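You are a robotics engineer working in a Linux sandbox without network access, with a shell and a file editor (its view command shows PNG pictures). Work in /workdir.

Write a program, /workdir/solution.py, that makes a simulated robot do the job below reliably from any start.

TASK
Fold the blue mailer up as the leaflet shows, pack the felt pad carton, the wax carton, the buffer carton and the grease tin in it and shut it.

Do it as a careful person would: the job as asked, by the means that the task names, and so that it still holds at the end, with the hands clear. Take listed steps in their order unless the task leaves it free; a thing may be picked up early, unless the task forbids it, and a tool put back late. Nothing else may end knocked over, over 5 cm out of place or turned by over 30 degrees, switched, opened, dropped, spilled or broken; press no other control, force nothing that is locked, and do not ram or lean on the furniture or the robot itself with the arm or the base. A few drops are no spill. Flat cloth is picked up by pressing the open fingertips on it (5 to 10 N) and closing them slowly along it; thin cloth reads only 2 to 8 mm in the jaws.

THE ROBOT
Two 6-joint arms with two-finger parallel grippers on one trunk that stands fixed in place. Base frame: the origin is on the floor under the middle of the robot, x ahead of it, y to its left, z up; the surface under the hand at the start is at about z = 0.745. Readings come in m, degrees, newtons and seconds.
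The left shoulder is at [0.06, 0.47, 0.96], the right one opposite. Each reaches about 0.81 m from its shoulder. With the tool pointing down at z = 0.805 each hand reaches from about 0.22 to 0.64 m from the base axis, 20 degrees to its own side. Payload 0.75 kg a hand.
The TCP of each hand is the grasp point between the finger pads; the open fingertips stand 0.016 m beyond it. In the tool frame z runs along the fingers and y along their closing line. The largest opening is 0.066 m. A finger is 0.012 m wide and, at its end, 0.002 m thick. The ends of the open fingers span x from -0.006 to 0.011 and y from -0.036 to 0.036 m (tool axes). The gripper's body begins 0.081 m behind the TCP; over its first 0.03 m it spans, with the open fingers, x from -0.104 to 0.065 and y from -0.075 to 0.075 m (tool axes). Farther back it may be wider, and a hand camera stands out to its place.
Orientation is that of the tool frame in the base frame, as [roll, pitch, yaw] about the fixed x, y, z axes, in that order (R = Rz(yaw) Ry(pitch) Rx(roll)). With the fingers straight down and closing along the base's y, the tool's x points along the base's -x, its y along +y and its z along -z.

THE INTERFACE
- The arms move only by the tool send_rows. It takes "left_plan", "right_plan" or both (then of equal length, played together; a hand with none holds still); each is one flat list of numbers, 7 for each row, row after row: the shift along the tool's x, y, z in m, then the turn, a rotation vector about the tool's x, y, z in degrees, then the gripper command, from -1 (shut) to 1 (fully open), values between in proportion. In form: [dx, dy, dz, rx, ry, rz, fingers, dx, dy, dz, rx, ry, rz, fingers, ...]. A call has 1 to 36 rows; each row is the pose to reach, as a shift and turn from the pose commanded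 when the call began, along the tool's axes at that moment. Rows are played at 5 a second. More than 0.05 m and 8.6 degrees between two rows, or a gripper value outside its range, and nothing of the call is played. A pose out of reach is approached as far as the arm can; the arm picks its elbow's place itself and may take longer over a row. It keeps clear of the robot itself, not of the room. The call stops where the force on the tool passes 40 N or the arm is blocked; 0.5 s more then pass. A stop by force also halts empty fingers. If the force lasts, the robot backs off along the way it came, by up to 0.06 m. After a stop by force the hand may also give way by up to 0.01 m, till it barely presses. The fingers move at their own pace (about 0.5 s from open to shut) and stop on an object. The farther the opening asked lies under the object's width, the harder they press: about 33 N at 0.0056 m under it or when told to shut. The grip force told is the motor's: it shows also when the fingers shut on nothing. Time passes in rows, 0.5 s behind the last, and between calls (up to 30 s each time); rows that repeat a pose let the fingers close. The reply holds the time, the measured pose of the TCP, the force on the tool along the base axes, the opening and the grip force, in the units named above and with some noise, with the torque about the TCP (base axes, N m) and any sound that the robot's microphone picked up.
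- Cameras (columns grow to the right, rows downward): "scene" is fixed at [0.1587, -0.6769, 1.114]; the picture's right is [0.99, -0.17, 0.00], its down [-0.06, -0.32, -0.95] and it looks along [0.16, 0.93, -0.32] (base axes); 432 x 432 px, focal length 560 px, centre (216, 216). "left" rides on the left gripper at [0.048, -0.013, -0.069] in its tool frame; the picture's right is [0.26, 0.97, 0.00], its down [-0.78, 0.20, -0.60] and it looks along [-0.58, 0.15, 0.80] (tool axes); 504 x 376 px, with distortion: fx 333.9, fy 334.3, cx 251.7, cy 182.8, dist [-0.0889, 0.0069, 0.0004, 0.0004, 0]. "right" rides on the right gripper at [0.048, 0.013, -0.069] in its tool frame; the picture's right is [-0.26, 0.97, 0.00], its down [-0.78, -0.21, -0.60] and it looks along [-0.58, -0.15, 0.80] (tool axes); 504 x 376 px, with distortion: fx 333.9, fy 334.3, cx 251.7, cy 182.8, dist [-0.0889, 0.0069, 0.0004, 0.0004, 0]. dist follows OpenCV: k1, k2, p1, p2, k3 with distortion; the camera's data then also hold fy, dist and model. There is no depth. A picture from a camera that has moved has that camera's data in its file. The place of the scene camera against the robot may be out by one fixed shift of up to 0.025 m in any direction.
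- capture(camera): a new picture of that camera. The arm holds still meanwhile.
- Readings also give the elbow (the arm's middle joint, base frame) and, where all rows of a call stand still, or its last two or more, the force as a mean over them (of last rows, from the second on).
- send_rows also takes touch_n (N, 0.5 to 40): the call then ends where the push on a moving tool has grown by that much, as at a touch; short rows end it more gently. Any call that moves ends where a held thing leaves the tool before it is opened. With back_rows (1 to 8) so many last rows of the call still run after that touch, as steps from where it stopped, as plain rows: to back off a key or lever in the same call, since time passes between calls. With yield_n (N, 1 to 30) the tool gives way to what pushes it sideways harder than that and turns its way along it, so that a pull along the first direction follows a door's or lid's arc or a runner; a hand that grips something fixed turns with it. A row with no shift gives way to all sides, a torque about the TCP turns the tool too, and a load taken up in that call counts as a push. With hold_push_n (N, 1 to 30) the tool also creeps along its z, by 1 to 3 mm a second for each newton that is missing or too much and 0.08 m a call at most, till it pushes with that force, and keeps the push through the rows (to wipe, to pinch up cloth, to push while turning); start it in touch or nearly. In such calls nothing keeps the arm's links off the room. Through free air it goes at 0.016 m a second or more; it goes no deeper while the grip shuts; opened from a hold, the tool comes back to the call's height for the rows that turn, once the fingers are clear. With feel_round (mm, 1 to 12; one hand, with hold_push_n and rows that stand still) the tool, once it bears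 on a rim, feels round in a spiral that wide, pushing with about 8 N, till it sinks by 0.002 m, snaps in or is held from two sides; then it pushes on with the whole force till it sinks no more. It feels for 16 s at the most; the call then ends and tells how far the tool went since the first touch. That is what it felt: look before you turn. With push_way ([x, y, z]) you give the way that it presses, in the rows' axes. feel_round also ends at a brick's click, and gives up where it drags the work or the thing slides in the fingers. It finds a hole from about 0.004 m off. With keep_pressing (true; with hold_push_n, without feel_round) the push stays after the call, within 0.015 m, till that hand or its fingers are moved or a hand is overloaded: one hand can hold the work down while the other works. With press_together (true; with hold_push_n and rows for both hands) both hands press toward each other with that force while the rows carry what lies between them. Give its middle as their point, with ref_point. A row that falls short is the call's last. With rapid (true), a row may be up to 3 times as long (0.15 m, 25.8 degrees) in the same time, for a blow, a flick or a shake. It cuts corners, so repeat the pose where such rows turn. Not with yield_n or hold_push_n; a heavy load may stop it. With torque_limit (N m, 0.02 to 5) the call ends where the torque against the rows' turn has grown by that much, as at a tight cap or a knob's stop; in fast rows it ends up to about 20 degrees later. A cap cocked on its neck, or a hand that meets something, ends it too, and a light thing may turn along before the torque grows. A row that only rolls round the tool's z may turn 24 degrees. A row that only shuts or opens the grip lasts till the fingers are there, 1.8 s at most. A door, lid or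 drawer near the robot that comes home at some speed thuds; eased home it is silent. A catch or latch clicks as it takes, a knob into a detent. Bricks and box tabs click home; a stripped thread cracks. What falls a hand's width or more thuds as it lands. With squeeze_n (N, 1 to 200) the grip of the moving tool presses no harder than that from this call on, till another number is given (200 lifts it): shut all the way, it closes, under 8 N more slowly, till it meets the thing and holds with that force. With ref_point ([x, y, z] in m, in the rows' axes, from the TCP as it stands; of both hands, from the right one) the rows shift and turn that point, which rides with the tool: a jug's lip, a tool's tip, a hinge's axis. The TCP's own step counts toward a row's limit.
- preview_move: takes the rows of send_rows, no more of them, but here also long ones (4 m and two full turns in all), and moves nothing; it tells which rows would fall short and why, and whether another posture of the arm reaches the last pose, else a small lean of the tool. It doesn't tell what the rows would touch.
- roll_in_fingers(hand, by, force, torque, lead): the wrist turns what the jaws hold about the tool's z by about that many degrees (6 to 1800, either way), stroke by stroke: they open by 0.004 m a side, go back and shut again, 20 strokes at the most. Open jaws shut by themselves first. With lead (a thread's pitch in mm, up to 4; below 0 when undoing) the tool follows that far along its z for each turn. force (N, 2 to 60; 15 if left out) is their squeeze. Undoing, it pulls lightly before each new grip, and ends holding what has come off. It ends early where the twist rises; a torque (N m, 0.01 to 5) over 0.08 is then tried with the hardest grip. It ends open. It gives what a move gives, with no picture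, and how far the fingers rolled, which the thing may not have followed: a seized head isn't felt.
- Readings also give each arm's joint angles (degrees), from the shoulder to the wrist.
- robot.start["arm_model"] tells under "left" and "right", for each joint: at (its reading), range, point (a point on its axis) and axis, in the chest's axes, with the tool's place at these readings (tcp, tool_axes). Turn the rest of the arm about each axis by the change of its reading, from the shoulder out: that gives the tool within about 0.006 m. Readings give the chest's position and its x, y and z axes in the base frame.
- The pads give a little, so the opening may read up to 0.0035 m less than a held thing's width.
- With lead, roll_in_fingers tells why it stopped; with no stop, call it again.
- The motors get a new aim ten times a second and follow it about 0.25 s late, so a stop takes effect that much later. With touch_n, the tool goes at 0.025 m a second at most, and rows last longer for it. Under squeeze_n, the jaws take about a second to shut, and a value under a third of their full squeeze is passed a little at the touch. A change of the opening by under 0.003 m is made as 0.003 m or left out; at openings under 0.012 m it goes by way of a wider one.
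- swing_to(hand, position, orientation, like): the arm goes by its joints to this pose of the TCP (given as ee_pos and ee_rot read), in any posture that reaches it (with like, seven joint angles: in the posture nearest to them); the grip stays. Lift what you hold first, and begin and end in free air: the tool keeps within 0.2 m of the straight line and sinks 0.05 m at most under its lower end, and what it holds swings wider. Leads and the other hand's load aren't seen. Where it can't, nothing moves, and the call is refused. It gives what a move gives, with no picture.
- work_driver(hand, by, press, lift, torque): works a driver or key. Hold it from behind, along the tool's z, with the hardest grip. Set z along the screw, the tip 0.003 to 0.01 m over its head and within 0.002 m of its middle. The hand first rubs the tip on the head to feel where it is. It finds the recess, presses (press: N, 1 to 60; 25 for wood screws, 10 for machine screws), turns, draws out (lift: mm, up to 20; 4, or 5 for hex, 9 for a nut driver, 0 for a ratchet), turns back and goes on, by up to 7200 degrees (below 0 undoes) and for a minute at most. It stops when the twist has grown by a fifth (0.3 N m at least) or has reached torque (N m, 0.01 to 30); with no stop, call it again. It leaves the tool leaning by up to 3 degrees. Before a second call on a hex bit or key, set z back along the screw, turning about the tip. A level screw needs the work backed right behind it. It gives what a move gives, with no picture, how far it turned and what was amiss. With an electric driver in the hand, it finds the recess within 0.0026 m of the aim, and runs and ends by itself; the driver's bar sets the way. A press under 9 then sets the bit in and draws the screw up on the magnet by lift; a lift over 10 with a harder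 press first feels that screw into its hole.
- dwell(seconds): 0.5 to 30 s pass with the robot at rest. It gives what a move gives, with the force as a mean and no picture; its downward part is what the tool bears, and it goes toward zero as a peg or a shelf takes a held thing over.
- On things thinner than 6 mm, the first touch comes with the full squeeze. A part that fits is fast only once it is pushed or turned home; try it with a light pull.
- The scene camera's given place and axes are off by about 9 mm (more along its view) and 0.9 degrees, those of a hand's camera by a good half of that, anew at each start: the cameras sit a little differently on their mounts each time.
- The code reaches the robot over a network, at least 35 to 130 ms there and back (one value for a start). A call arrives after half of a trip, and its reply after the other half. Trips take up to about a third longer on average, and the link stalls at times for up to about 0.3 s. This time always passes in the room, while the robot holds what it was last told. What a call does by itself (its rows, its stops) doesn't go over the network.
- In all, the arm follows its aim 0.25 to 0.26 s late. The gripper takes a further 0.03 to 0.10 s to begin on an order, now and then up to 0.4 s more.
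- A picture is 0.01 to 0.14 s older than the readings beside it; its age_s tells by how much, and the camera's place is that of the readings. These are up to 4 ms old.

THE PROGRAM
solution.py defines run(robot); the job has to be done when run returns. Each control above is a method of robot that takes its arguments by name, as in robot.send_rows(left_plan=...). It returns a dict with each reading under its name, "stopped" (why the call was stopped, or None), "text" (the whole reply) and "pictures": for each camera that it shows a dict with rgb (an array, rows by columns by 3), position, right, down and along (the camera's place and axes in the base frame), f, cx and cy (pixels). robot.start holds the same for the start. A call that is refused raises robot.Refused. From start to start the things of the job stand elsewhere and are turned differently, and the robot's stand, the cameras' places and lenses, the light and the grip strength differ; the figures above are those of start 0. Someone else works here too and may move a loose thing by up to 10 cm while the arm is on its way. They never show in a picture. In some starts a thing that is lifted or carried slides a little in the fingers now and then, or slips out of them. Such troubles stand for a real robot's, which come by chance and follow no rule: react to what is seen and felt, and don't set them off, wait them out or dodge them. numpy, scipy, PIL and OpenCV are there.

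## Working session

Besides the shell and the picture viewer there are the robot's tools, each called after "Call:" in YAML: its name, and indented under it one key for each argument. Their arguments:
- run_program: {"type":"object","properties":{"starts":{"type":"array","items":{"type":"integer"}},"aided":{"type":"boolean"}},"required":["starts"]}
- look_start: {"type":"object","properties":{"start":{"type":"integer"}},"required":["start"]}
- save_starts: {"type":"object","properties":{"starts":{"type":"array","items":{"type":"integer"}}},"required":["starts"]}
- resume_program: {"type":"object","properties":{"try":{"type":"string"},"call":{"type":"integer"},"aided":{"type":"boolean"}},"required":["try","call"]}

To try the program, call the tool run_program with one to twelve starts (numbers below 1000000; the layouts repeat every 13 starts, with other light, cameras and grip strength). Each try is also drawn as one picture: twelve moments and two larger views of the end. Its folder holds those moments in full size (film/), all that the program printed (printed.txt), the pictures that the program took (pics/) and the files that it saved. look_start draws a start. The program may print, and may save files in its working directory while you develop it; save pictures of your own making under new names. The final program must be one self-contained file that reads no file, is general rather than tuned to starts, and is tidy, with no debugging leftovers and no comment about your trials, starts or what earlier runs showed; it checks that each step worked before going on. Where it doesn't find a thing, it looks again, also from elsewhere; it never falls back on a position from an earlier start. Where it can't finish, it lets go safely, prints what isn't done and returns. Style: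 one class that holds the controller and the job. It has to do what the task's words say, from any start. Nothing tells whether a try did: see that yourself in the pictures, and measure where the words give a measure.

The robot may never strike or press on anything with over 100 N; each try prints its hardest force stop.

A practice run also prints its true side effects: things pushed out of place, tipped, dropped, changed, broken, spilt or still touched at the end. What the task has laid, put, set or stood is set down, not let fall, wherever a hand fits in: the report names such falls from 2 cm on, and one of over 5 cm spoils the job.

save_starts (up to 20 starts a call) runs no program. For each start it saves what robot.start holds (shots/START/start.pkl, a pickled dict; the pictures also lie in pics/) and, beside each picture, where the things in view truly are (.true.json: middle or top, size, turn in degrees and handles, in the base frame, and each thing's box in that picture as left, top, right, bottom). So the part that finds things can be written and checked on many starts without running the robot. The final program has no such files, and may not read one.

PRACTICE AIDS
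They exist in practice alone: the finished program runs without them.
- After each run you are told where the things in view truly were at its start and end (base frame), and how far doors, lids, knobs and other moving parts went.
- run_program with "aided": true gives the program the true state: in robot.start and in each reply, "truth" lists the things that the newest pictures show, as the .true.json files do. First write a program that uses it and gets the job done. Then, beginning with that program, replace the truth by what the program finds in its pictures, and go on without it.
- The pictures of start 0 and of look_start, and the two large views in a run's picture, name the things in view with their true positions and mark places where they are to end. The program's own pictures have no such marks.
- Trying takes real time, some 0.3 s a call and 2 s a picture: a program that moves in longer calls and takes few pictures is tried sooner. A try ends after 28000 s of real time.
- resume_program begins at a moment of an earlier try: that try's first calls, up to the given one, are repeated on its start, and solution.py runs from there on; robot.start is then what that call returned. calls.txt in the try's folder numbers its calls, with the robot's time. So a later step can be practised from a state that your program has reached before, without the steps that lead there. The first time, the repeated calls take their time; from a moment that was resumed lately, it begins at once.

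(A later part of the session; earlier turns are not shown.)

```bash
cd /workdir; cat s/40_plan.py s/50_job.py
```

```text
    # ---- planning ----

    def stage(self, point, turns, opening=0.0, finger=0, push=None, force=(0, 0, 0), touch=(), angles=None, back=0,
              facing=0.35):
        """One stop on a hand's way: the tool poses to choose from that put a fingertip at a point.

        All is in the mailer's frame. finger is 0 for the middle, or a direction for the finger lying that way.
        With push, the tip's face that looks that way comes to the point. back draws the hand back along its fingers.
        """
        turns = np.reshape(turns, (-1, 3, 3))
        tips, cost = turns @ [2, 0, 16 + back], 0
        if np.any(finger):
            tips = tips + turns[..., 1] * np.sign(turns[..., 1] @ finger)[:, None] * (opening / 2 + 1)
        if push is not None:
            depth = np.abs(push @ turns[..., :2]) @ [6, 1 if np.any(finger) else opening / 2 + 2]
            tips = tips + depth[:, None] * push
            cost = (np.maximum(facing - turns[..., 2] @ push, 0) / 0.07) ** 2
        heading = self.about(2, self.place[2])
        return dict(position=self.to_base(point - tips), axes=heading @ turns, opening=opening,
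                    force=heading @ force, touch=touch, angles=angles, cost=cost)

    def choose(self, hand, stages, onward=False, rigid=False):
        """The cheapest run of tool poses through the stages: clear of things, off the joints' ends, smooth."""
        before, total, trail = self.joints[hand][None], np.zeros(1), []
        for stage in stages:
            joints = np.vstack([self.joints_for(hand, stage["position"], stage["axes"], wrist) for wrist in (1, -1)])
            margin = np.minimum(joints - JOINT_RANGE[0], JOINT_RANGE[1] - joints).min(1)
            margin = np.minimum(margin, np.abs(joints[:, 4]) - 6)
            kept = np.flatnonzero(margin > 3)
            if not len(kept):
                raise RuntimeError(f"the {hand} arm cannot reach there")
            joints, margin, kept = joints[kept], margin[kept], kept % len(stage["axes"])
            fingers, body, touched = self.room(hand, joints, stage["opening"],
                                               self.surroundings(hand, stage["angles"], stage["touch"]))
            cost = sum((np.maximum(wanted - gap, 0) / scale) ** 2 for gap, wanted, scale in (
                (fingers, 8, 3), (body, 20, 5), (touched, 0, 2), (margin, 15, 5), (-np.abs(joints[:, 3]), -110, 30)))
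            cost = cost + np.broadcast_to(stage["cost"], len(stage["axes"]))[kept]
            steps = ((joints[:, None] - before[None]) ** 2).sum(-1) + 1e4 * (joints[:, None, 4] * before[:, 4] < 0)
            steps = total + (steps / 200 + (steps / 1200) ** 3 if trail or onward else np.sqrt(steps) / 100)
            if rigid and trail:
                steps = steps + 1e6 * (kept[:, None] != trail[-1][0])
            total, before = cost + steps.min(1), joints
            trail.append((kept, joints, steps.argmin(1), np.minimum(fingers + 5, body)))
        index, way, gaps = total.argmin(), [], []
        for stage, (kept, joints, parents, gap) in zip(stages[::-1], trail[::-1]):
            way.insert(0, (stage["position"][kept[index]], stage["axes"][kept[index]], stage["opening"], stage["force"],
                           joints[index]))
            gaps.insert(0, gap[index])
            index = parents[index]
        self.note(hand, way, gaps, total.min())
        return way

    def travel(self, hand, target):
        """Takes the hand through free air to a pose, round whatever stands in the way."""
        opening, ends = target[2], np.array([self.joints[hand], target[4]])
        clouds = self.surroundings(hand)

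        def gap(joints):
            fingers, body, _ = self.room(hand, joints, max(opening, self.opening[hand]), clouds)
            tips, tools = self.pose_of(hand, joints)
            height = tips[:, 2] + 16 * tools[:, 2, 2] - opening / 2 * np.abs(tools[:, 2, 1]) - TABLE
            return np.minimum(np.minimum(fingers, body), height)

        def line(a, b):
            return np.linspace(a, b, int(np.abs((b - a) * [2, 2, 1.5, 1, 1, 0.7]).max() / 4) + 2)

        shares = self.random.uniform(-0.1, 1.1, (300, 1))
        nodes = ends[0] + shares * (ends[1] - ends[0]) + self.random.normal(size=(300, 6)) * [15, 15, 15, 20, 20, 30]
        tips, tools = self.pose_of(hand, ends)
        backed = [self.joints_for(hand, tips - out * tools[..., 2] + [0, 0, up], tools, ends)
                  for out, up in ((40, 0), (0, 40), (60, 60), (120, 0), (0, 140))]
        nodes = np.vstack([*backed, nodes - [0, 15, 0, 0, 0, 0]])
        nodes = nodes[((nodes > JOINT_RANGE[0] + 5) & (nodes < JOINT_RANGE[1] - 5)).all(1) & (np.abs(nodes[:, 4]) > 15)]
        nodes = np.vstack([ends, nodes[gap(nodes) > 25]])
        lengths = np.linalg.norm((nodes[:, None] - nodes[None]) * [2, 2, 1.5, 1, 1, 0.7], axis=-1) + 5
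        lengths += 60 * (nodes[:, None, 4] * nodes[:, 4] < 0)
        allowed, checked = np.minimum(np.r_[gap(ends) - 2, np.full(len(nodes) - 2, 20)], 20), set()
        while True:
            parents = dijkstra(lengths, False, 1, return_predecessors=True)[1]
            route = [0]
            while route[-1] != 1:
                route.append(parents[route[-1]])
            legs = [leg for leg in zip(route, route[1:]) if leg not in checked]
            if not legs or len(checked) > 400:
                break
            for a, b in legs:
                joints = line(nodes[a], nodes[b])
                steps = np.arange(len(joints))
                short = np.minimum(np.minimum(allowed[a] + steps, allowed[b] + steps[::-1]), 20) - gap(joints)
                lengths[a, b] = lengths[b, a] = lengths[a, b] + 100 * max(short.max(), 0)
                checked.add((a, b))
        rows = []
        for a, b in zip(route, route[1:]):
            for joints in line(nodes[a], nodes[b])[:0:-2][::-1]:
                if abs(joints[4]) > 8 or nodes[a, 4] * nodes[b, 4] > 0:
                    if joints[4] * (rows[-1][0] if rows else self.joints[hand])[4] < 0:
                        self.play(hand, rows, 0)
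                        self.swing(hand, joints)
                        rows = []
                    rows.append((joints, opening, np.zeros(3)))
        self.play(hand, rows)

    def leaning(self, toward, spread=90, tilts=(0, 61)):
        """The tool turns whose fingers lean within a range of tilts and near a heading."""
        fingers = self.turns[:, :, 2]
        tilt = np.degrees(np.arccos(np.clip(-fingers[:, 2], -1, 1)))
        aside = (np.degrees(np.arctan2(fingers[:, 1], fingers[:, 0])) - toward + 180) % 360 - 180
        return self.turns[(tilt >= tilts[0] - 0.1) & (tilt <= tilts[1] + 0.1) & ((np.abs(aside) <= spread) | (tilt < 1))]

    def forking(self, toward, tilts, sways=(0,), twists=(0,)):
        """The tool turns whose closing line runs toward a heading, tilted along it and swayed about it."""
        return np.array([self.about(2, toward + twist) @ self.about(1, -tilt) @ self.about(0, sway) @ self.lean(0, 0, roll)
                         for twist in twists for tilt in tilts for sway in sways for roll in (90, -90)])

    def note(self, *what):
        pass

    # ---- holding and folding ----

    def hold(self, hand, spots, turns, press=18, opening=OPEN / 2, angles=None):
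        """Pins the blank to the table with one hand, at whichever of the spots suits it best."""
        points = np.repeat([[u, v, CARD] for u, v in spots], len(turns), 0)
        turns = np.tile(turns, (len(spots), 1, 1))
        way = self.choose(hand, [self.stage(points + [0, 0, up], turns, opening, [0, 0, -1.0], back=back, angles=angles)
                                 for up, back in ((30, 50), (8, 0), (0, 0))])
        self.travel(hand, way[0])
        self.follow(hand, way[1:2], pace=20, rest=1)
        self.follow(hand, [(*way[2][:3], np.array([0, 0, -press]))], pace=5, rest=2)

    def clamp(self, hand, press=16):
        """Grips the front wall from above and presses it down, which holds the mailer and keeps that wall upright."""
        turns = self.forking(0, [0], range(-50, 51, 10))
        turns = turns[SIDE[hand] * turns[:, 1, 2] < -0.3]
        points = np.repeat([[-63, SIDE[hand] * v, 48] for v in (30, 40)], len(turns), 0)
        turns = np.tile(turns, (2, 1, 1))
        way = self.choose(hand, [self.stage(points, turns, 44, back=back, touch=["front wall"]) for back in (60, 0)])
        self.travel(hand, way[0])
        self.follow(hand, way[1:], rest=1)
        self.grip(hand, 0, 3)
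        self.nudge(hand, force=(0, 0, -press), rest=2)
        self.angles["front wall"] = 90

    def drag(self, hand, place):
        """Slides the mailer, which the hand holds, to another place."""
        position, axes = self.pose_of(hand, self.joints[hand])
        point, press, targets = self.to_mailer(position), self.force[hand], []
        for share in np.linspace(0, 1, 6)[1:]:
            between = self.place + share * (np.array(place) - self.place)
            targets.append((self.to_base(point, between), self.about(2, between[2] - self.place[2]) @ axes,
                            self.opening[hand], np.zeros(3)))
        self.nudge(hand, force=(0, 0, 0), rest=0)
        self.follow(hand, targets, pace=15, rest=2)
        self.place = np.array(place, float)
        self.nudge(hand, force=press, rest=2)

    def release(self, hand, back=60, up=40):
        """Lifts a hand off and draws it back along its fingers."""
        position, axes = self.pose_of(hand, self.joints[hand])
        self.follow(hand, [(position + [0, 0, 8], axes, self.opening[hand], np.zeros(3)),
                           (position + [0, 0, up] - back * axes[:, 2], axes, self.opening[hand], np.zeros(3))], 25, 0)

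    def park(self, hand):
        """Takes a hand out of the other's way."""
        stage = self.stage(np.array([-40, SIDE[hand] * 270, 200.0]), self.leaning(-60 * SIDE[hand], 60, (0, 30)), self.opening[hand])
        self.travel(hand, self.choose(hand, [stage])[0])

    def fold_ear(self, hand, side, end):
        """Sweeps an ear in, far past square, so that it stays near square when it springs back."""
        name, sign = f"{side} {end} ear", SIDE[side]
        spot = (93.5 if end == "back" else -93.5, sign * 143)
        start = self.angles[name]
        turns = self.leaning(-90 * sign, 100, (15, 61))
        point, push = self.underside(name, *spot, {name: start - 25})
        stages = [self.stage(point, turns, push=push, back=back, facing=-0.3) for back in (45, 0)]
        for angle in np.linspace(start, 155, 11):
            point, push = self.underside(name, *spot, {name: angle})
            stages.append(self.stage(point, turns, push=push, force=push * max(angle, 0) / 50, touch=[name],
                                     angles={name: angle}, facing=np.interp(angle, [0, 120], [0, 0.35])))
        way = self.choose(hand, stages)
        self.travel(hand, way[0])
        self.follow(hand, way[1:])
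        self.follow(hand, [(*stop[:3], np.zeros(3)) for stop in way[::-1]], pace=20, rest=0)
        self.angles[name] = 80

    def push_panel(self, hand, name, spot, start, end, turns, force=0.0, at=None):
        """Pushes a panel with the shut fingers from one angle to another, and comes back the same way."""
        stages = []
        for angle in np.linspace(start, end, int(abs(end - start) / 15) + 2):
            point, push = self.underside(at or name, *spot, {name: angle})
            if not stages:
                stages.append(self.stage(point, turns, push=push, back=40, facing=0))
            stages.append(self.stage(point, turns, push=push, force=push * force * (angle - start) / (end - start),
                                     touch=[at or name], angles={name: max(angle, self.angles[name])}, facing=0.1))
        way = self.choose(hand, stages)
        self.travel(hand, way[0])
        self.follow(hand, way[1:])
        self.follow(hand, [(*stop[:3], np.zeros(3)) for stop in way[::-1]], pace=20, rest=0)

    def chain(self, side, outer, top=0, inner=0):
        return {f"{side} outer wall": outer, f"{side} wall top": top, f"{side} inner wall": inner}

    def lift_side(self, side):
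        """The holding hand raises the mailer to let a finger under one side, which is then bent up as a whole."""
        hand, sign, name = side, SIDE[side], f"{side} inner wall"
        inward, turns = np.array([0, -sign, 0.0]), self.forking(-90 * sign, [30, 37], range(-30, 31, 10))
        stages = [self.stage([-30, sign * v, 14], turns, OPEN, -inward) for v in (262, 226)]
        for lift, reach in ((12, 224), (22, 222), (34, 220), (46, 218), (58, 216), (70, 215), (82, 215)):
            angles = self.chain(side, lift)
            point, push = self.underside(name, -30, sign * reach, angles)
            stages.append(self.stage(point - push * max(48 - lift, 0) / 4, turns, OPEN, -inward, None, 2 * push,
                                     list(angles), angles))
        way = self.choose(hand, stages)
        self.travel(hand, way[0])
        holder = self.other(hand)
        far = 105 if self.angles[f"{holder} outer wall"] > 80 else 238
        by = sign * np.degrees(34 / (far + 238))
        self.nudge(holder, force=(0, 0, 0), rest=0)
        self.rock(holder, by, 0, (0, -sign * far, 0))
        self.follow(hand, way[1:3])
        self.rock(holder, -by, 0, (0, -sign * far, 0))
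        self.nudge(holder, force=(0, 0, -16))
        self.follow(hand, way[3:])
        self.follow(hand, [(*way[-3][:3], np.zeros(3))], pace=20, rest=0)
        self.nudge(hand, -70 * inward, pace=20, rest=0)
        self.angles.update(self.chain(side, 40))

    def crease_side(self, side):
        """Pushes a side over close to its wall top, and draws it down outward so that this crease is set hard."""
        hand, sign, name = side, SIDE[side], f"{side} inner wall"
        inward, toward = np.array([0, -sign, 0.0]), -90 * sign
        touch = [*self.chain(side, 0), f"{side} front ear", f"{side} back ear"]
        turns = self.forking(toward, [30, 37, 45], range(-30, 31, 10), range(-20, 21, 10))
        stages = []
        for outer, top, reach, opening, force in (
                (14, 0, 255, 0, (0, 0)), (18, 0, 228, 0, (0, 0)), (30, 0, 224, 0, (0, 1)), (44, 0, 220, 0, (1, 1)),
                (58, 0, 210, 10, (1, 0)), (70, 0, 198, 24, (2, 0)), (80, 0, 191, 36, (2, 0)), (90, 0, 190, 36, (4, 0)),
                (91, 15, 190, 36, (10, -3)), (91, 35, 190, 36, (10, -7)), (91, 58, 190, 36, (6, -10)),
                (78, 76, 190, 36, (1, -12)), (62, 94, 190, 36, (2, -12)), (48, 108, 190, 36, (3, -12)),
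                (34, 120, 190, 36, (3, -12)), (40, 70, 190, 36, (0, 0)), (30, 40, 200, 36, (0, 0))):
            angles = self.chain(side, outer, top)
            point, push = self.underside(name, -20, sign * reach, angles)
            stages.append(self.stage(point, turns if len(stages) < 5 else self.forking(toward, [37, 45], range(-30, 31, 10)),
                                     opening, inward, push if len(stages) > 3 else None, force[0] * inward + [0, 0, force[1]],
                                     touch, angles if len(stages) > 3 else self.chain(side, 60), facing=-1))
        way = self.choose(hand, stages)
        self.travel(hand, way[0])
        self.follow(hand, way[1:8])
        self.nudge(self.other(hand), force=-6 * inward + [0, 0, -20], rest=0)
        self.follow(hand, way[8:11], pace=4)
        self.nudge(self.other(hand), force=-2 * inward + [0, 0, -14], rest=0)
        self.follow(hand, way[11:15], pace=5)
        self.follow(hand, way[15:])
        self.angles.update(self.chain(side, 42, 58))

    def roll_side(self, side):
        """One finger stands the outer wall up while the other rolls the inner wall down; both end pinching them."""
        hand, sign = side, SIDE[side]
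        inward, toward, sways = np.array([0, -sign, 0.0]), -90 * sign, range(-30, 31, 10)
        touch = [*self.chain(side, 0), f"{side} front ear", f"{side} back ear"]
        stages = []
        for v, height, tilt, opening, outer, top, inner, push in (
                (215, 26, 55, 66, 42, 58, 0, 0), (175, 24, 55, 66, 52, 62, 0, 1), (140, 24, 55, 66, 68, 70, 0, 2),
                (118, 24, 55, 66, 78, 80, 0, 3), (105.5, 24, 52, 66, 90, 78, 0, 6), (105.5, 20, 40, 62, 90, 88, 15, 4),
                (105.5, 16, 30, 58, 90, 88, 25, 3), (105.5, 15, 20, 50, 90, 88, 38, 2), (105.5, 15, 10, 40, 90, 88, 50, 1),
                (105.5, 15, 2, 32, 90, 88, 60, 0), (105.5, 15, -4, 26, 90, 88, 66, 0)):
            stages.append(self.stage(np.array([0, sign * v, height]), self.forking(toward, [tilt], sways), opening, -inward,
                                     None, push * inward - [0, 0, 3 * (inner > 0)], touch if stages else (),
                                     self.chain(side, outer, top, inner)))
        way = self.choose(hand, stages)
        self.travel(hand, way[0])
        self.follow(hand, way[1:], pace=8)
        self.grip(hand, 0, 3)

    def click_side(self, side):
        """Rolls the pinch outward, which lifts the tabs over the base, and back, which sinks them in their slots."""
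        self.play(side, [(self.read_joints(side), 0, np.array([0, 0, -4.0]))])
        for by, press in ((6, 4), (6, 4), (-7, 12), (-5, 14), (-4, 18), (4, 4)):
            self.rock(side, -SIDE[side] * by, press)
            self.show(side, 'rock%d' % by)
            if "click" in self.last["text"]:
                return True
        return False

    def rock(self, hand, by, press, pivot=None):
        """Rolls the hand about the mailer's u axis, round a pivot or round its own fingertips."""
        position, axes = self.pose_of(hand, self.joints[hand])
        heading = self.about(2, self.place[2])
        turn = heading @ self.about(0, by) @ heading.T
        pivot = position + axes @ [2, 0, 16] if pivot is None else self.to_base(pivot)
        self.follow(hand, [(pivot + turn @ (position - pivot), turn @ axes, 0, np.array([0, 0, -press]))], rest=2)

    def clamp_ear(self, hand):
        """Grips a back ear and presses it down, which holds the mailer and keeps the back wall upright."""
        name, sign = f"{hand} back ear", SIDE[hand]
        turns = self.forking(-90 * sign, [0, 10, 20], range(-50, 51, 10), [-10, 0, 10])
        start, end = (self.underside(name, 100, sign * 146, angles)[0] for angles in ({}, {"back wall": 91}))
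        way = self.choose(hand, [self.stage(start, turns, 36, back=back, touch=[name, f"{hand} front ear"]) for back in (50, 0)])
        self.travel(hand, way[0])
        self.follow(hand, way[1:])
        self.grip(hand, 0, 3)
        self.nudge(hand, end - start, force=(-3, 0, -16), pace=4, rest=2)

    def beside(self, hand, twists=(0,)):
        """The tool turns that come at the standing lid from a hand's own side, closing across it."""
        return self.forking(0, [0], [-SIDE[hand] * sway for sway in range(50, 91, 10)], twists)

    def clamp_side(self, hand, press=16):
        """Grips a locked side wall and presses it down, clear of where the flap and the wings are to come."""
        turns = self.forking(-90 * SIDE[hand], [0], range(-50, 51, 10))
        turns = turns[turns[:, 0, 2] > 0.3]
        way = self.choose(hand, [self.stage(np.array([-22, SIDE[hand] * 100.4, 46]), turns, 40, back=back,
                                            touch=self.chain(hand, 0), angles={"flap": 70}) for back in (60, 0)])
        self.travel(hand, way[0])
        self.follow(hand, way[1:])
        self.grip(hand, 0, 3)
        self.nudge(hand, force=(0, 0, -press), rest=2)

    def bend(self, hand, name, spot, slants, end, lean=0, force=0):
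        """Creases a panel of the lid: it lies between the fingers, whose tips pinch its hinge, and turns with them."""
        fingers = self.about(2, np.array(slants)) @ -np.array([*PANELS[name][2], 0])
        flat = np.array([np.c_[np.cross([0, 0, up], along), [0, 0, up], along] for along in fingers for up in (1, -1)])
        start, lid, stages = self.angles[name], self.angles["lid"], []
        for share, opening, back in ((0, OPEN, 85), (0, OPEN, 0), *((share, 0, 0) for share in np.linspace(0, 1, 7)),
                                     (1, 24, 0), (0.8, 40, 40), (0.7, 40, 85)):
            angles = {name: start + share * (end - start), "lid": lid + share * (lean - lid)}
            turn, shift = self.fold({**self.angles, **angles})[name]
            stages.append(self.stage(turn @ [*spot, CARD / 2] + shift, turn @ flat, opening, back=back, angles=angles,
                                     force=(force * (share > 0) * (opening == 0), 0, 0), touch=[name, "lid"]))
        way = self.choose(hand, stages, rigid=True)
        self.travel(hand, way[0])
        self.follow(hand, way[1:2])
        self.grip(hand, 0, 3)
        self.follow(hand, way[3:9])
        self.grip(hand, 24)
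        self.follow(hand, way[10:], pace=20)
        self.angles[name] = 0.55 * end

    def flatten(self, hand, name, spot, turns, force):
        """One finger sweeps a panel of the lid round while the other goes behind the lid; then both pinch it flat."""
        front = np.array([-1.0, 0, 0])
        point, push = self.underside(name, *spot, {name: 10})
        stages = [self.stage(point, turns, 10, front, back=back) for back in (50, 0)]
        for angle, opening, share in ((40, 25, 0), (60, 40, 0.5), (80, 52, 1), (100, 52, 1), (118, 46, 1), (135, 38, 0.5),
                                      (150, 29, 0), (162, 20, 0)):
            point, push = self.underside(name, *spot, {name: angle})
            stages.append(self.stage(point, turns, opening, front, None, push * force * share, [name, "lid"], {name: angle}))
        way = self.choose(hand, stages)
        self.travel(hand, way[0])
        self.follow(hand, way[1:])
        self.grip(hand, 0, 3)
        self.show(hand, 'flat')
        self.follow(hand, [(*stop[:3], np.zeros(3)) for stop in way[:2:-1]], pace=20, rest=0)
        self.release(hand, 60, 10)
        self.angles[name] = 95

    def fold_flap(self, hand):
        sign = SIDE[hand]
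        self.bend(hand, "flap", (245, sign * 25), [sign * slant for slant in (10, 20, 30, 40, 50)], 90, -5, 3)
        self.flatten(hand, "flap", (287, sign * 15), self.forking(0, [0], [-sign * sway for sway in range(0, 61, 10)]), 6)

    def fold_wing(self, hand):
        name, sign = f"{hand} wing", SIDE[hand]
        self.bend(hand, name, (183, sign * 90.5), [-sign * slant for slant in (0, 10, 20, 30)], 70)
        self.flatten(hand, name, (195, sign * 132), self.beside(hand, (-10, 0, 10)), 4)

    def press_ridge(self, hand, press=16):
        """Holds the mailer by the outer edge of a side wall, which leaves the lid free to shut."""
        turns = self.forking(0, [0], [-SIDE[hand] * sway for sway in (30, 40)])
        point = np.array([0, SIDE[hand] * 104.5, 68.5])
        way = self.choose(hand, [self.stage(point + [0, 0, up], turns, OPEN, back=back, touch=self.chain(hand, 0))
                                 for up, back in ((10, 50), (8, 0), (0, 0))])
        self.travel(hand, way[0])
        self.follow(hand, way[1:2], rest=1)
        self.settle(hand)
        self.follow(hand, [(*way[2][:3], np.array([0, 0, -press]))], pace=5, rest=2)

    def shut_lid(self, hand):
        """One finger brings the lid down while the other tucks the flap in; then the lid is pressed home."""
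        stages, far = [], np.array([1.0, 0, 0])
        for lid, flap, force in ((-20, 95, 0), (0, 95, 0), (15, 95, 3), (30, 95, 3), (44, 95, 3), (51, 100, 3), (56, 110, 3), (60, 116, 3),
                                 (66, 116, 3), (72, 110, 3), (80, 70, 5), (90, 70, 8)):
            angles = {"lid": lid, "flap": flap}
            upper, push = self.underside("lid", 229, SIDE[hand] * 10, angles)
            lower, tuck = self.underside("flap", 282 if 95 < flap else 304, SIDE[hand] * 10, angles)
            span = upper - lower
            tilt = np.clip(np.degrees(np.arctan2(span[2], span[0])), 0, 60 if lid < 75 else 20)
            turns = self.forking(0, [tilt], [-SIDE[hand] * sway for sway in range(0, 61, 10)])
            opening = min(np.linalg.norm(span), OPEN) if flap > 95 else OPEN
            if not stages:
                stages.append(self.stage(upper, turns, opening, far, back=60))
            stages.append(self.stage(upper, turns, opening, far, None, force * push + tuck * max(flap - 95, 0) / 10,
                                     ["lid", "flap"], {"lid": max(lid, 0), "flap": flap if lid < 75 else 180 - lid}))
        way = self.choose(hand, stages)
        self.travel(hand, way[0])
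        self.follow(hand, way[1:], pace=8)
        for press in (14, 20):
            self.nudge(hand, force=(0, 0, -press), rest=2)
            self.show(hand, 'home')
```

```bash
cd /workdir; cat dev/devx.py dev/e40.py dev/mk2.sh dev/p.sh; tail -c 3500 runs/079_start4/printed.txt
```

```text
import pickle,time,sys,copy,base64,zlib
KEEP=('offset','shift','bias','slack','force','opening','sent','joints','place','angles','obstacles')
ABBR={'front wall':'fw','back wall':'bw','lid':'lid','flap':'flap','base':'base'}
for sd in HANDS:
    for k,v in {'back ear':'be','front ear':'fe','wing':'w','outer wall':'ow','wall top':'wt','inner wall':'iw'}.items(): ABBR[sd+' '+k]=sd[0]+v
FULL={v:k for k,v in ABBR.items()}
def tname(n): return 'base' if n=='blue mailer' else n[12:].replace('lid wing','wing').replace('tuck ','') if n.startswith('blue mailer') else None
CEN={'base':(0,0),'back wall':(94.1,0),'front wall':(-93.9,0),'lid':(186.5,0),'flap':(275.5,0)}
for sd,sg in SIDE.items():
    for k,v in {'back ear':(92.6,127.6),'front ear':(-92.6,127.6),'wing':(187,116.3),'outer wall':(0,135.9),'wall top':(0,171.7),'inner wall':(0,207.1)}.items(): CEN[sd+' '+k]=(v[0],sg*v[1])
class Dev(MailerPacker):
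    def __init__(s,robot):
        super().__init__(robot); s.caps=[]; s.seen={}; s.fake=type(robot).__name__=='Fake'; np.set_printoptions(suppress=True,linewidth=200)
        s.states={}; s.trace=False
        if s.fake: robot.owner=s
        if STATE: s.__dict__.update(pickle.loads(zlib.decompress(base64.b64decode(STATE)))); s.keep()
        if STATE and s.fake:
            robot.q={h:s.joints[h] for h in HANDS}; robot.c={h:[s.sent[h][0]/1000,s.sent[h][1]] for h in HANDS}; robot.g={h:s.opening[h]/33-1 for h in HANDS}; s.last=robot.rep()
    def keep(s): s.states[s.last['time_s']]=copy.deepcopy({k:getattr(s,k) for k in KEEP if hasattr(s,k)})
    def play(s,*a,**k):
        try: super().play(*a,**k)
        finally: s.keep()
    def follow(s,h,targets,pace=12,rest=1):
        if not s.trace or len(targets)<3: return super().follow(h,targets,pace,rest)
        for i in range(0,len(targets),s.trace):
            super().follow(h,targets[i:i+s.trace],pace,rest if i+s.trace>=len(targets) else 0); s.show(h,min(i+s.trace,len(targets)))
    def cal4(s):
        s.offset={'left':np.array([0.68,0.65,-0.65,-3.04,1.9,-1.74]),'right':np.array([2.5,1.68,-1.55,-7.36,0.78,-2.97])}; s.shift['left']=np.array([3.4,-3.3,0])
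    def at(s,x,y,hd,**A): s.place=np.array([x,y,hd],float); s.angles.update({FULL[k]:v for k,v in A.items()})
    def rehome(s,dz=8):
        for h in HANDS:
            p,R=s.pose_of(h,s.read_joints(h)); q=s.joints_for(h,p+[0,0,dz],R,s.read_joints(h)); p,R=s.aim(h,q,np.zeros(3))
            s.opening[h]=min(66,s.last[h+'_width']*1000)
            s.last=s.robot.swing_to(hand=h,position=(p/1000).tolist(),orientation=Rotation.from_matrix(R).as_euler('xyz',degrees=True).tolist(),like=np.insert(q,2,0).tolist()); s.sent[h]=(p,R); s.joints[h]=q
    def cap(s,c,tag=''):
        r=s.robot.capture(camera=c); s.caps.append(dict(cam=c,tag=tag,pic=r['pictures'][c],truth=r.get('truth'),read={k:v for k,v in s.last.items() if k not in('pictures','truth','arm_model')},place=s.place.copy(),angles=dict(s.angles))); s.last={**s.last,'truth':r.get('truth')}; s.keep(); return r
    def sync(s,pose=True):
        T={tname(t['name']):t for t in s.last.get('truth') or []}; T={k:t for k,t in T.items() if k in PANELS}
        for k,t in T.items():
            if 'now' in t: s.angles[k]=t['now']
        def known(k): return k=='base' or (k in T and known(PANELS[k][0]))
        F=s.fold(s.angles); K=[k for k in T if known(k) and (k=='base' or T[k]['centre'][2]<.80)]
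        if len(K)<3 or not pose: return
        A=np.array([F[k][0]@[*CEN[k],1.5]+F[k][1] for k in K])[:,:2]; B=np.array([T[k]['centre'][:2] for k in K])*1000; a=A-A.mean(0); b=B-B.mean(0)
        hd=np.degrees(np.arctan2((a[:,0]*b[:,1]-a[:,1]*b[:,0]).sum(),(a*b).sum())); s.place=np.array([*(B.mean(0)-s.about(2,hd)[:2,:2]@A.mean(0)),hd])
    def ang(s):
        o=''
        for t in s.last.get('truth') or []:
            k=tname(t['name'])
            if k=='base' and s.seen.get('M')!=(t['centre'],t['yaw'],t['tilt']): s.seen['M']=(t['centre'],t['yaw'],t['tilt']); o+=' M%d,%d,%g'%(t['centre'][0]*1000,t['centre'][1]*1000,t['yaw']+90)+(' t%g'%t['tilt'] if t['tilt'] else '')
            if k in ABBR and 'now' in t and abs(t['now']-s.seen.get(k,0))>1: s.seen[k]=t['now']; o+=' %s=%.0f'%(ABBR[k],t['now'])
        return o
    def show(s,h,tag=''):
        if s.fake: return
        e=(s.pose_of(h,s.read_joints(h))[0]-s.pose_of(h,s.joints[h])[0])@s.about(2,s.place[2]); f=lambda v:','.join('%.0f'%x for x in v)
        print(*(['@%.1f'%s.last['time_s']] if isinstance(tag,str) else []),tag,h[0],f(s.fingertip(h)),'e',f(e),'F',f(np.array(s.last.get(h+'_mean force',s.last[h+'_force']))@s.about(2,s.place[2])),'w%.1f'%(s.last[h+'_width']*1000),s.ang(),*[l for l in s.last['text'].split('\n') if 'sound' in l.lower() or 'click' in l or 'heard' in l])
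    def choose(s,hand,stages,*a,**k):
        s.stg=stages; return super().choose(hand,stages,*a,**k)
    def worst(s,hand,stop,stage):
        other=HANDS[hand=='left']; C={**s.obstacles,other:s.hand_cloud(*s.pose_of(other,s.joints[other]),s.opening[other])}
        for n,(R,t) in s.fold({**s.angles,**(stage['angles'] or {})}).items():
            p=s.panel_points[n]@R.T+t; C[ABBR[n]]=s.to_base(p[p[:,2]>6])
        o=[]
        for n,p in C.items():
            if len(p):
                l=(p-stop[0])@stop[1]; f,b=s.hand_distance(*l.T,stop[2]); o+=[(b.min(),n+':b%s'%np.round(l[b.argmin()]).astype(int))]+([] if FULL.get(n,n) in stage['touch'] else [(f.min()+5,n+':f')])
        return ' '.join('%s %.0f'%(n,g) for g,n in sorted(o)[:2])
    def note(s,hand,way,gaps,cost):
        if not s.fake: return
        def d(R):
            R=s.about(2,-s.place[2])@R; az=np.degrees(np.arctan2(R[1,2],R[0,2])); t=np.degrees(np.arccos(min(1,-R[2,2]))); M=s.lean(az,t,0).T@R
            return '%.0f/%.0f/%.0f'%(az,t,-np.degrees(np.arctan2(M[1,0],M[0,0])))
        print(sys._getframe(3).f_code.co_name,hand[0],'q5 %.0f'%way[0][4][4],'cost %.0f'%cost,'gap',*['%.0f'%min(g,40) for g in gaps],'|',*[d(way[i][1]) for i in sorted({0,len(way)//3,2*len(way)//3,len(way)-1})],*([s.worst(hand,way[np.argmin(gaps)],s.stg[np.argmin(gaps)])] if min(gaps)<10 else []))
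def run(robot):
    s=Dev(robot)
    try: exp(s)
    except RuntimeError as e:
        print('ERR',e); s.cap('scene'); print(s.ang())
        if s.fake: raise
    finally: pickle.dump(s.states,open('states.pkl','wb')); pickle.dump(s.caps,open('caps.pkl','wb')); pickle.dump([({}, {k:v for k,v in s.last.items() if k!='pictures'})],open('log.pkl','wb'))
def explain(s,hand,stage):
    J=s.joints_for(hand,stage['position'],stage['axes'],1)
    for i,q in enumerate(J):
        R=s.about(2,-s.place[2])@stage['axes'][i]
        print('f',np.round(R[:,2],2),'cam',np.round(R[:,0],2),'q',np.round(q),s.worst(hand,(stage['position'][i],stage['axes'][i],stage['opening']),stage))
class Loose(Dev):
    """Plans only: hands jump to their targets."""
    def read_joints(s,h): return s.joints[h] if hasattr(s,'joints') and h in s.joints and hasattr(s,'log') else super().read_joints(h)
    def play(s,h,rows,rest=1,**k): s.joints[h],s.opening[h],s.force[h]=rows[-1]
    def follow(s,h,T,pace=12,rest=1):
        q=T[-1][4] if len(T[-1])>4 else s.joints_for(h,*T[-1][:2],s.joints[h])
        if np.isfinite(q).all(): s.joints[h]=q
        s.opening[h]=T[-1][2]
    def travel(s,h,t): s.follow(h,[t])
    def note(s,hand,way,gaps,cost):
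        if s.loud: super().note(hand,way,gaps,cost)
        s.log.append((sys._getframe(2).f_code.co_name if sys._getframe(2).f_code.co_name!='choose' else sys._getframe(3).f_code.co_name,cost,min(gaps)))
    def score(s,f,loud=False):
        s.log=[]; s.loud=loud
        try: f()
        except RuntimeError as e: s.log.append(('X',999,-99))
        return ' '.join('%s:%.0f/%.0f'%(n[:4],c,g) for n,c,g in s.log if n!='park')
def exp(s):
    s.clamp_side('left'); s.fold_flap('right'); s.cap('scene'); s.show('right','flap'); s.sync()
    s.fold_wing('right'); s.cap('scene'); s.show('right','wing')
    s.grip('left',40); s.release('left',60,10); s.cap('scene'); s.sync(); s.clamp_side('right')
    s.angles['left wing']=-4; s.fold_wing('left'); s.cap('scene'); s.show('left','wing')
    s.grip('right',40); s.release('right',90,0); s.cap('scene'); s.sync(); print(s.ang())
    s.press_ridge('left'); s.cap('left'); s.show('left','ridge'); s.trace=1; s.shut_lid('right'); s.cap('scene')
    for h in HANDS: s.release(h)
    s.cap('scene'); print(s.ang())
#!/bin/bash
# mk2.sh experiment.py [RUN [CALL]] -> solution.py (dev build, with the controller state of that moment inlined), then dry run
cd /workdir; cat s/[0-8]*.py dev/devx.py "$1" > solution.py
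python3 - $2 $3 <<'P' >> solution.py
import sys,glob,pickle,base64,zlib,os
st=''
if len(sys.argv)>1:
    d=glob.glob(f'/workdir/runs/{int(sys.argv[1]):03d}_*')[0]; L=[l.split() for l in open(d+'/calls.txt') if l.split()[0].isdigit()]
    c=sys.argv[2] if len(sys.argv)>2 else L[-1][0]; t=[float(l[1]) for l in L if l[0]==c][0]
    if os.path.exists(d+'/states.pkl'):
        S=pickle.load(open(d+'/states.pkl','rb')); k=max(x for x in S if x<=t+.06); st=base64.b64encode(zlib.compress(pickle.dumps(S[k]))).decode(); print('state at',k,'for',os.path.basename(d),'call',c,'time',t,file=sys.stderr)
print(f'STATE={st!r}')
P
python3 dev/dry2.py ${START:-4} $2 2>/tmp/err || grep -v "^ *[~^]*$" /tmp/err | tail -${TB:-3}
#!/bin/bash
# print head of the newest run's printed.txt (the part the tool cuts off)
f=$(ls -d /workdir/runs/* | tail -1)/printed.txt; head -c $(( $(stat -c %s $f) > 1900 ? $(stat -c %s $f) - 1900 : 0 )) $f | cut -c1-170
@568.1 flat r 60,-13,156 e -0,1,8 F 0,0,8 w5.8  M412,68,-19 lwt=83 flap=172 liw=98 low=90 fw=90 lw=-31 bw=90 rwt=81
@571.7 flap r 50,-45,266 e -1,0,-4 F 7,14,2 w39.5  M412,68,-19 flap=93 lid=-1
@600.1 flat r 60,-57,136 e -1,-0,0 F -4,-10,5 w8.6  M412,70,-19 t1 rw=172 lid=1 row=90
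@603.5 wing r 41,-177,144 e -0,-0,-2 F 2,4,-7 w40.1  M412,70,-19 rw=93 lid=-1
@652.6 flat l 68,72,140 e 7,15,5 F -7,4,4 w6.0  M412,67,-20 t1 lw=172 liw=96
@656.0 wing l 41,181,156 e 0,6,-0 F -0,-1,-6 w40.4  M412,67,-20 lw=93
 M402,71,-23 rwt=79
@668.7 ridge l -3,106,64 e -3,2,-4 F -2,2,18 w65.1  M402,71,-23 rfe=90 riw=100
1 r 66,-9,167 e -0,1,6 F -7,-18,-1 w66.0  flap=123 lid=0
2 r 30,-10,163 e -1,-0,-6 F 7,20,1 w66.0  flap=97 lid=1
3 r 3,-10,159 e -2,-0,-6 F 7,19,1 w66.0  M402,71,-23 flap=93 lid=14 bw=91
4 r -19,-11,144 e 0,-0,-3 F 4,13,3 w66.0  M400,71,-24 lid=26
5 r -38,-10,123 e -1,-0,-2 F 2,-0,5 w66.0  M398,71,-25 lid=40
6 r -29,-11,128 e 4,-1,5 F 2,-3,10 w58.8  flap=102 lid=36
7 r -32,-11,116 e 2,-1,4 F 2,-10,7 w56.8  M398,71,-25 flap=108 lid=42
8 r -35,-11,108 e 1,-1,3 F 1,-16,7 w56.1  flap=112 lid=47
9 r -40,-11,98 e -0,-1,3 F 2,-17,8 w56.2  M398,71,-25 lid=54
10 r -44,-11,91 e -0,-1,6 F 1,-18,11 w56.8  M398,71,-25 flap=108 lid=58
11 r -50,-7,116 e 19,3,40 F -1,-9,30 w66.5  M398,73,-25 flap=80 lid=47
ERR the right arm was stopped: stopped in row 3 (right hand): the force on the tool passed its limit at 41 N (the readings are from after the stop); the commanded pose is now the measured one
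 M399,74,-25 flap=84 lid=44
```

```bash
cd /workdir; cat dev/sheet.py dev/dry2.py; ls runs/079_start4 runs/079_start4/pics | head -60; cat shots/4/pics/000_scene.true.json | head -c 3000
```

```text
import sys,pickle,cv2,numpy as np,glob
def sheet(run,sel=None,cols=3,scale=1.0,gamma=1.0,out='/tmp/a.png'):
    d=glob.glob(f'/workdir/runs/{int(run):03d}_*')[0]
    C=pickle.load(open(d+'/caps.pkl','rb'))
    idx=list(range(len(C))) if sel is None else sel
    ims=[]
    for i in idx:
        c=C[i]; im=c['pic']['rgb'][:,:,::-1]
        if c['cam']!='scene' and c['pic']['down'][2]>0: im=im[::-1,::-1]
        if c['cam']=='scene': im=cv2.resize(np.ascontiguousarray(im),(376,376),interpolation=cv2.INTER_AREA); im=np.pad(im,((0,0),(64,64),(0,0)))
        im=(255*(im/255.)**gamma).astype(np.uint8); im=cv2.resize(im,None,fx=scale,fy=scale,interpolation=cv2.INTER_CUBIC if scale>1 else cv2.INTER_AREA)
        cv2.putText(im,f"{i} {c['cam'][0]} {c['tag']}",(3,14),0,0.5,(0,255,255),1); ims.append(im)
    while len(ims)%cols: ims.append(np.zeros_like(ims[0]))
    cv2.imwrite(out,np.vstack([np.hstack(ims[r:r+cols]) for r in range(0,len(ims),cols)]))
if __name__=='__main__':
    a=sys.argv
    sel=None if len(a)<3 or a[2]=='all' else list(eval(a[2]))
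    sheet(a[1],sel,int(a[3]) if len(a)>3 else 3,float(a[4]) if len(a)>4 else 1,float(a[5]) if len(a)>5 else 1)
import sys,pickle,runpy,os,glob,time; sys.path.insert(0,'/workdir/dev')
from kin import *
class Fake:
    class Refused(Exception): pass
    def __init__(s,n):
        s.start=pickle.load(open(f'/workdir/shots/{n}/start.pkl','rb'))
        if len(sys.argv)>2: s.start.update(pickle.load(open(glob.glob(f'/workdir/runs/{int(sys.argv[2]):03d}_*/log.pkl')[0],'rb'))[-1][1])
        s.start['truth']=None; s.s=dict(s.start); s.c={h:[np.array(s.s[h+'_ee_pos']),RPY(s.s[h+'_ee_rot'])] for h in SH}; s.g={h:s.s[h+'_width']/.033-1 for h in SH}; s.rows=0
    def rep(s):
        for h in SH: s.s[h+'_ee_pos']=list(s.c[h][0]); s.s[h+'_ee_rot']=list(toRPY(s.c[h][1])); s.s[h+'_width']=(s.g[h]+1)*.033
        if hasattr(s,'owner'):
            for h in SH: s.s[h+'_joint angles']=list(np.insert(s.owner.joints[h],2,0))
        return dict(s.s,stopped=None,text='')
    def swing_to(s,hand,position,orientation,like=None): s.c[hand]=[np.array(position),RPY(orientation)]; return s.rep()
    def send_rows(s,left_plan=None,right_plan=None,**k):
        for h,pl in (('left',left_plan),('right',right_plan)):
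            if pl is None: continue
            a=np.array(pl).reshape(-1,7); assert len(a)<=36 and np.isfinite(a).all(); b=np.vstack([np.zeros(7),a]); assert np.linalg.norm(np.diff(b[:,:3],axis=0),axis=1).max()<=.05
            r=Rot.from_rotvec(b[:,3:6],degrees=True); assert np.degrees((r[:-1].inv()*r[1:]).magnitude()).max()<8.6; assert abs(a[:,6]).max()<=1
            s.dv=max(getattr(s,'dv',0),np.linalg.norm(np.diff(b[:,3:6],axis=0),axis=1).max())
            p,R=s.c[h]; s.c[h]=[p+R@a[-1,:3],R@Rot.from_rotvec(a[-1,3:6],degrees=True).as_matrix()]; s.g[h]=a[-1,6]; s.rows+=len(a)+2.5
        return s.rep()
    def capture(s,camera): return {'pictures':s.start['pictures'],'text':'','stopped':None}
    def dwell(s,seconds): return s.rep()
if __name__=='__main__':
    os.chdir('/tmp'); t=time.time(); f=Fake(int(sys.argv[1])); runpy.run_path('/workdir/solution.py')['run'](f)
    print('dry ok: robot %.0f s, cpu %.1f s, max rotvec step %.1f'%(f.rows/5,time.time()-t,getattr(f,'dv',0)))
runs/079_start4:
calls.txt
caps.pkl
film
film.png
log.pkl
pics
printed.txt
solution.py
states.pkl

runs/079_start4/pics:
376_scene.json
376_scene.png
398_scene.json
398_scene.png
413_scene.json
413_scene.png
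416_scene.json
416_scene.png
438_scene.json
438_scene.png
441_scene.json
441_scene.png
449_left.json
449_left.png
466_scene.json
466_scene.png
{"time_s": 0.0, "things": [{"name": "blue mailer", "centre": [0.386, 0.152, 0.746], "size": [0.206, 0.123, 0.003], "yaw": -84.0, "tilt": 0, "foot_top_z": [0.745, 0.748], "box": [171, 197, 239, 238]}, {"name": "felt pad carton", "centre": [0.424, -0.345, 0.763], "size": [0.07, 0.042, 0.018], "yaw": -169.0, "tilt": 0, "foot_top_z": [0.754, 0.772], "box": [237, 333, 295, 373]}, {"name": "blue mailer inside", "top": [0.389, 0.152, 0.748], "size": [0.162, 0.096], "yaw": -84.0}, {"name": "wax carton", "centre": [0.411, -0.278, 0.763], "size": [0.085, 0.026, 0.018], "yaw": -169.0, "tilt": 0, "foot_top_z": [0.754, 0.772], "box": [219, 308, 276, 339]}, {"name": "buffer carton", "centre": [0.398, -0.213, 0.763], "size": [0.055, 0.04, 0.018], "yaw": -169.0, "tilt": 0, "foot_top_z": [0.754, 0.772], "box": [213, 285, 252, 313]}, {"name": "grease tin", "centre": [0.343, -0.153, 0.763], "size": [0.041, 0.041, 0.018], "yaw": -169.0, "tilt": 0, "foot_top_z": [0.754, 0.772], "box": [184, 271, 208, 292]}, {"name": "blue mailer front wall", "centre": [0.292, 0.143, 0.746], "moves": "turns", "axis": [-0.1, 1.0, 0.0], "pivot": [0.324, 0.146, 0.746], "now": 0.0, "shut_open": [90.0, 0.0], "box": [146, 202, 184, 241]}, {"name": "blue mailer right front ear", "centre": [0.306, 0.016, 0.746], "handles": [[0.312, -0.005, 0.746]], "moves": "turns", "axis": [-1.0, -0.1, 0.0], "pivot": [0.301, 0.043, 0.746], "now": -0.0, "shut_open": [90.0, 0.0], "box": [155, 237, 187, 253]}, {"name": "blue mailer right outer wall", "centre": [0.399, 0.017, 0.746], "moves": "turns", "axis": [-1.0, -0.1, 0.0], "pivot": [0.395, 0.049, 0.746], "now": 0.0, "shut_open": [90.0, 0.0],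 "box": [184, 232, 248, 253]}, {"name": "blue mailer right wall top", "centre": [0.402, -0.019, 0.746], "moves": "turns", "axis": [-1.0, -0.1, 0.0], "pivot": [0.402, -0.016, 0.746], "now": 0.0, "shut_open": [90.0, 0.0], "box": [191, 246, 247, 254]}, {"name": "blue mailer back wall", "centre": [0.479, 0.161, 0.746], "moves": "turns", "axis": [0.1, -1.0, 0.0], "pivot": [0.447, 0.158, 0.746], "now": -0.0, "shut_open": [90.0, 0.0], "box": [219, 196, 267, 232]}, {"name": "spares board", "centre": [0.405, -0.249, 0.749], "size": [0.15, 0.28, 0.009], "yaw": -169.0, "tilt": 0, "foot_top_z": [0.745, 0.754], "box": [174, 265, 327, 397]}, {"name": "blue mailer right back ear", "centre": [0.49, 0.034, 0.746], "handles": [[0.488, 0.012, 0.746]], "moves": "turns", "axis": [-1.0, -0.1, 0.0], "pivot": [0.489, 0.062, 0.746], "now": 0.0, "shut_open": [90.0, 0.0], "box": [240, 229, 269, 244]}, {"name": "blue mailer left front ear", "centre": [0.281, 0.27, 0.746], "handles": [[0.283, 0.292, 0.746]], "moves": "turns", "axis": [1.0, 0.1, 0.0], "pivot": [0.282, 0.242, 0.746], "now": -0.0, "shut_open": [90.0, 0.0], "box": [147, 194, 170, 204]}, {"name": "blue mailer right inner wall", "centre": [0.406, -0.054, 0.746], "handles": [[0.408, -0.078, 0.746]], "moves": "turns", "axis": [-1.0, -0.1, 0.0], "pivot": [0.402, -0.022, 0.746], "now": 0.0, "
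```

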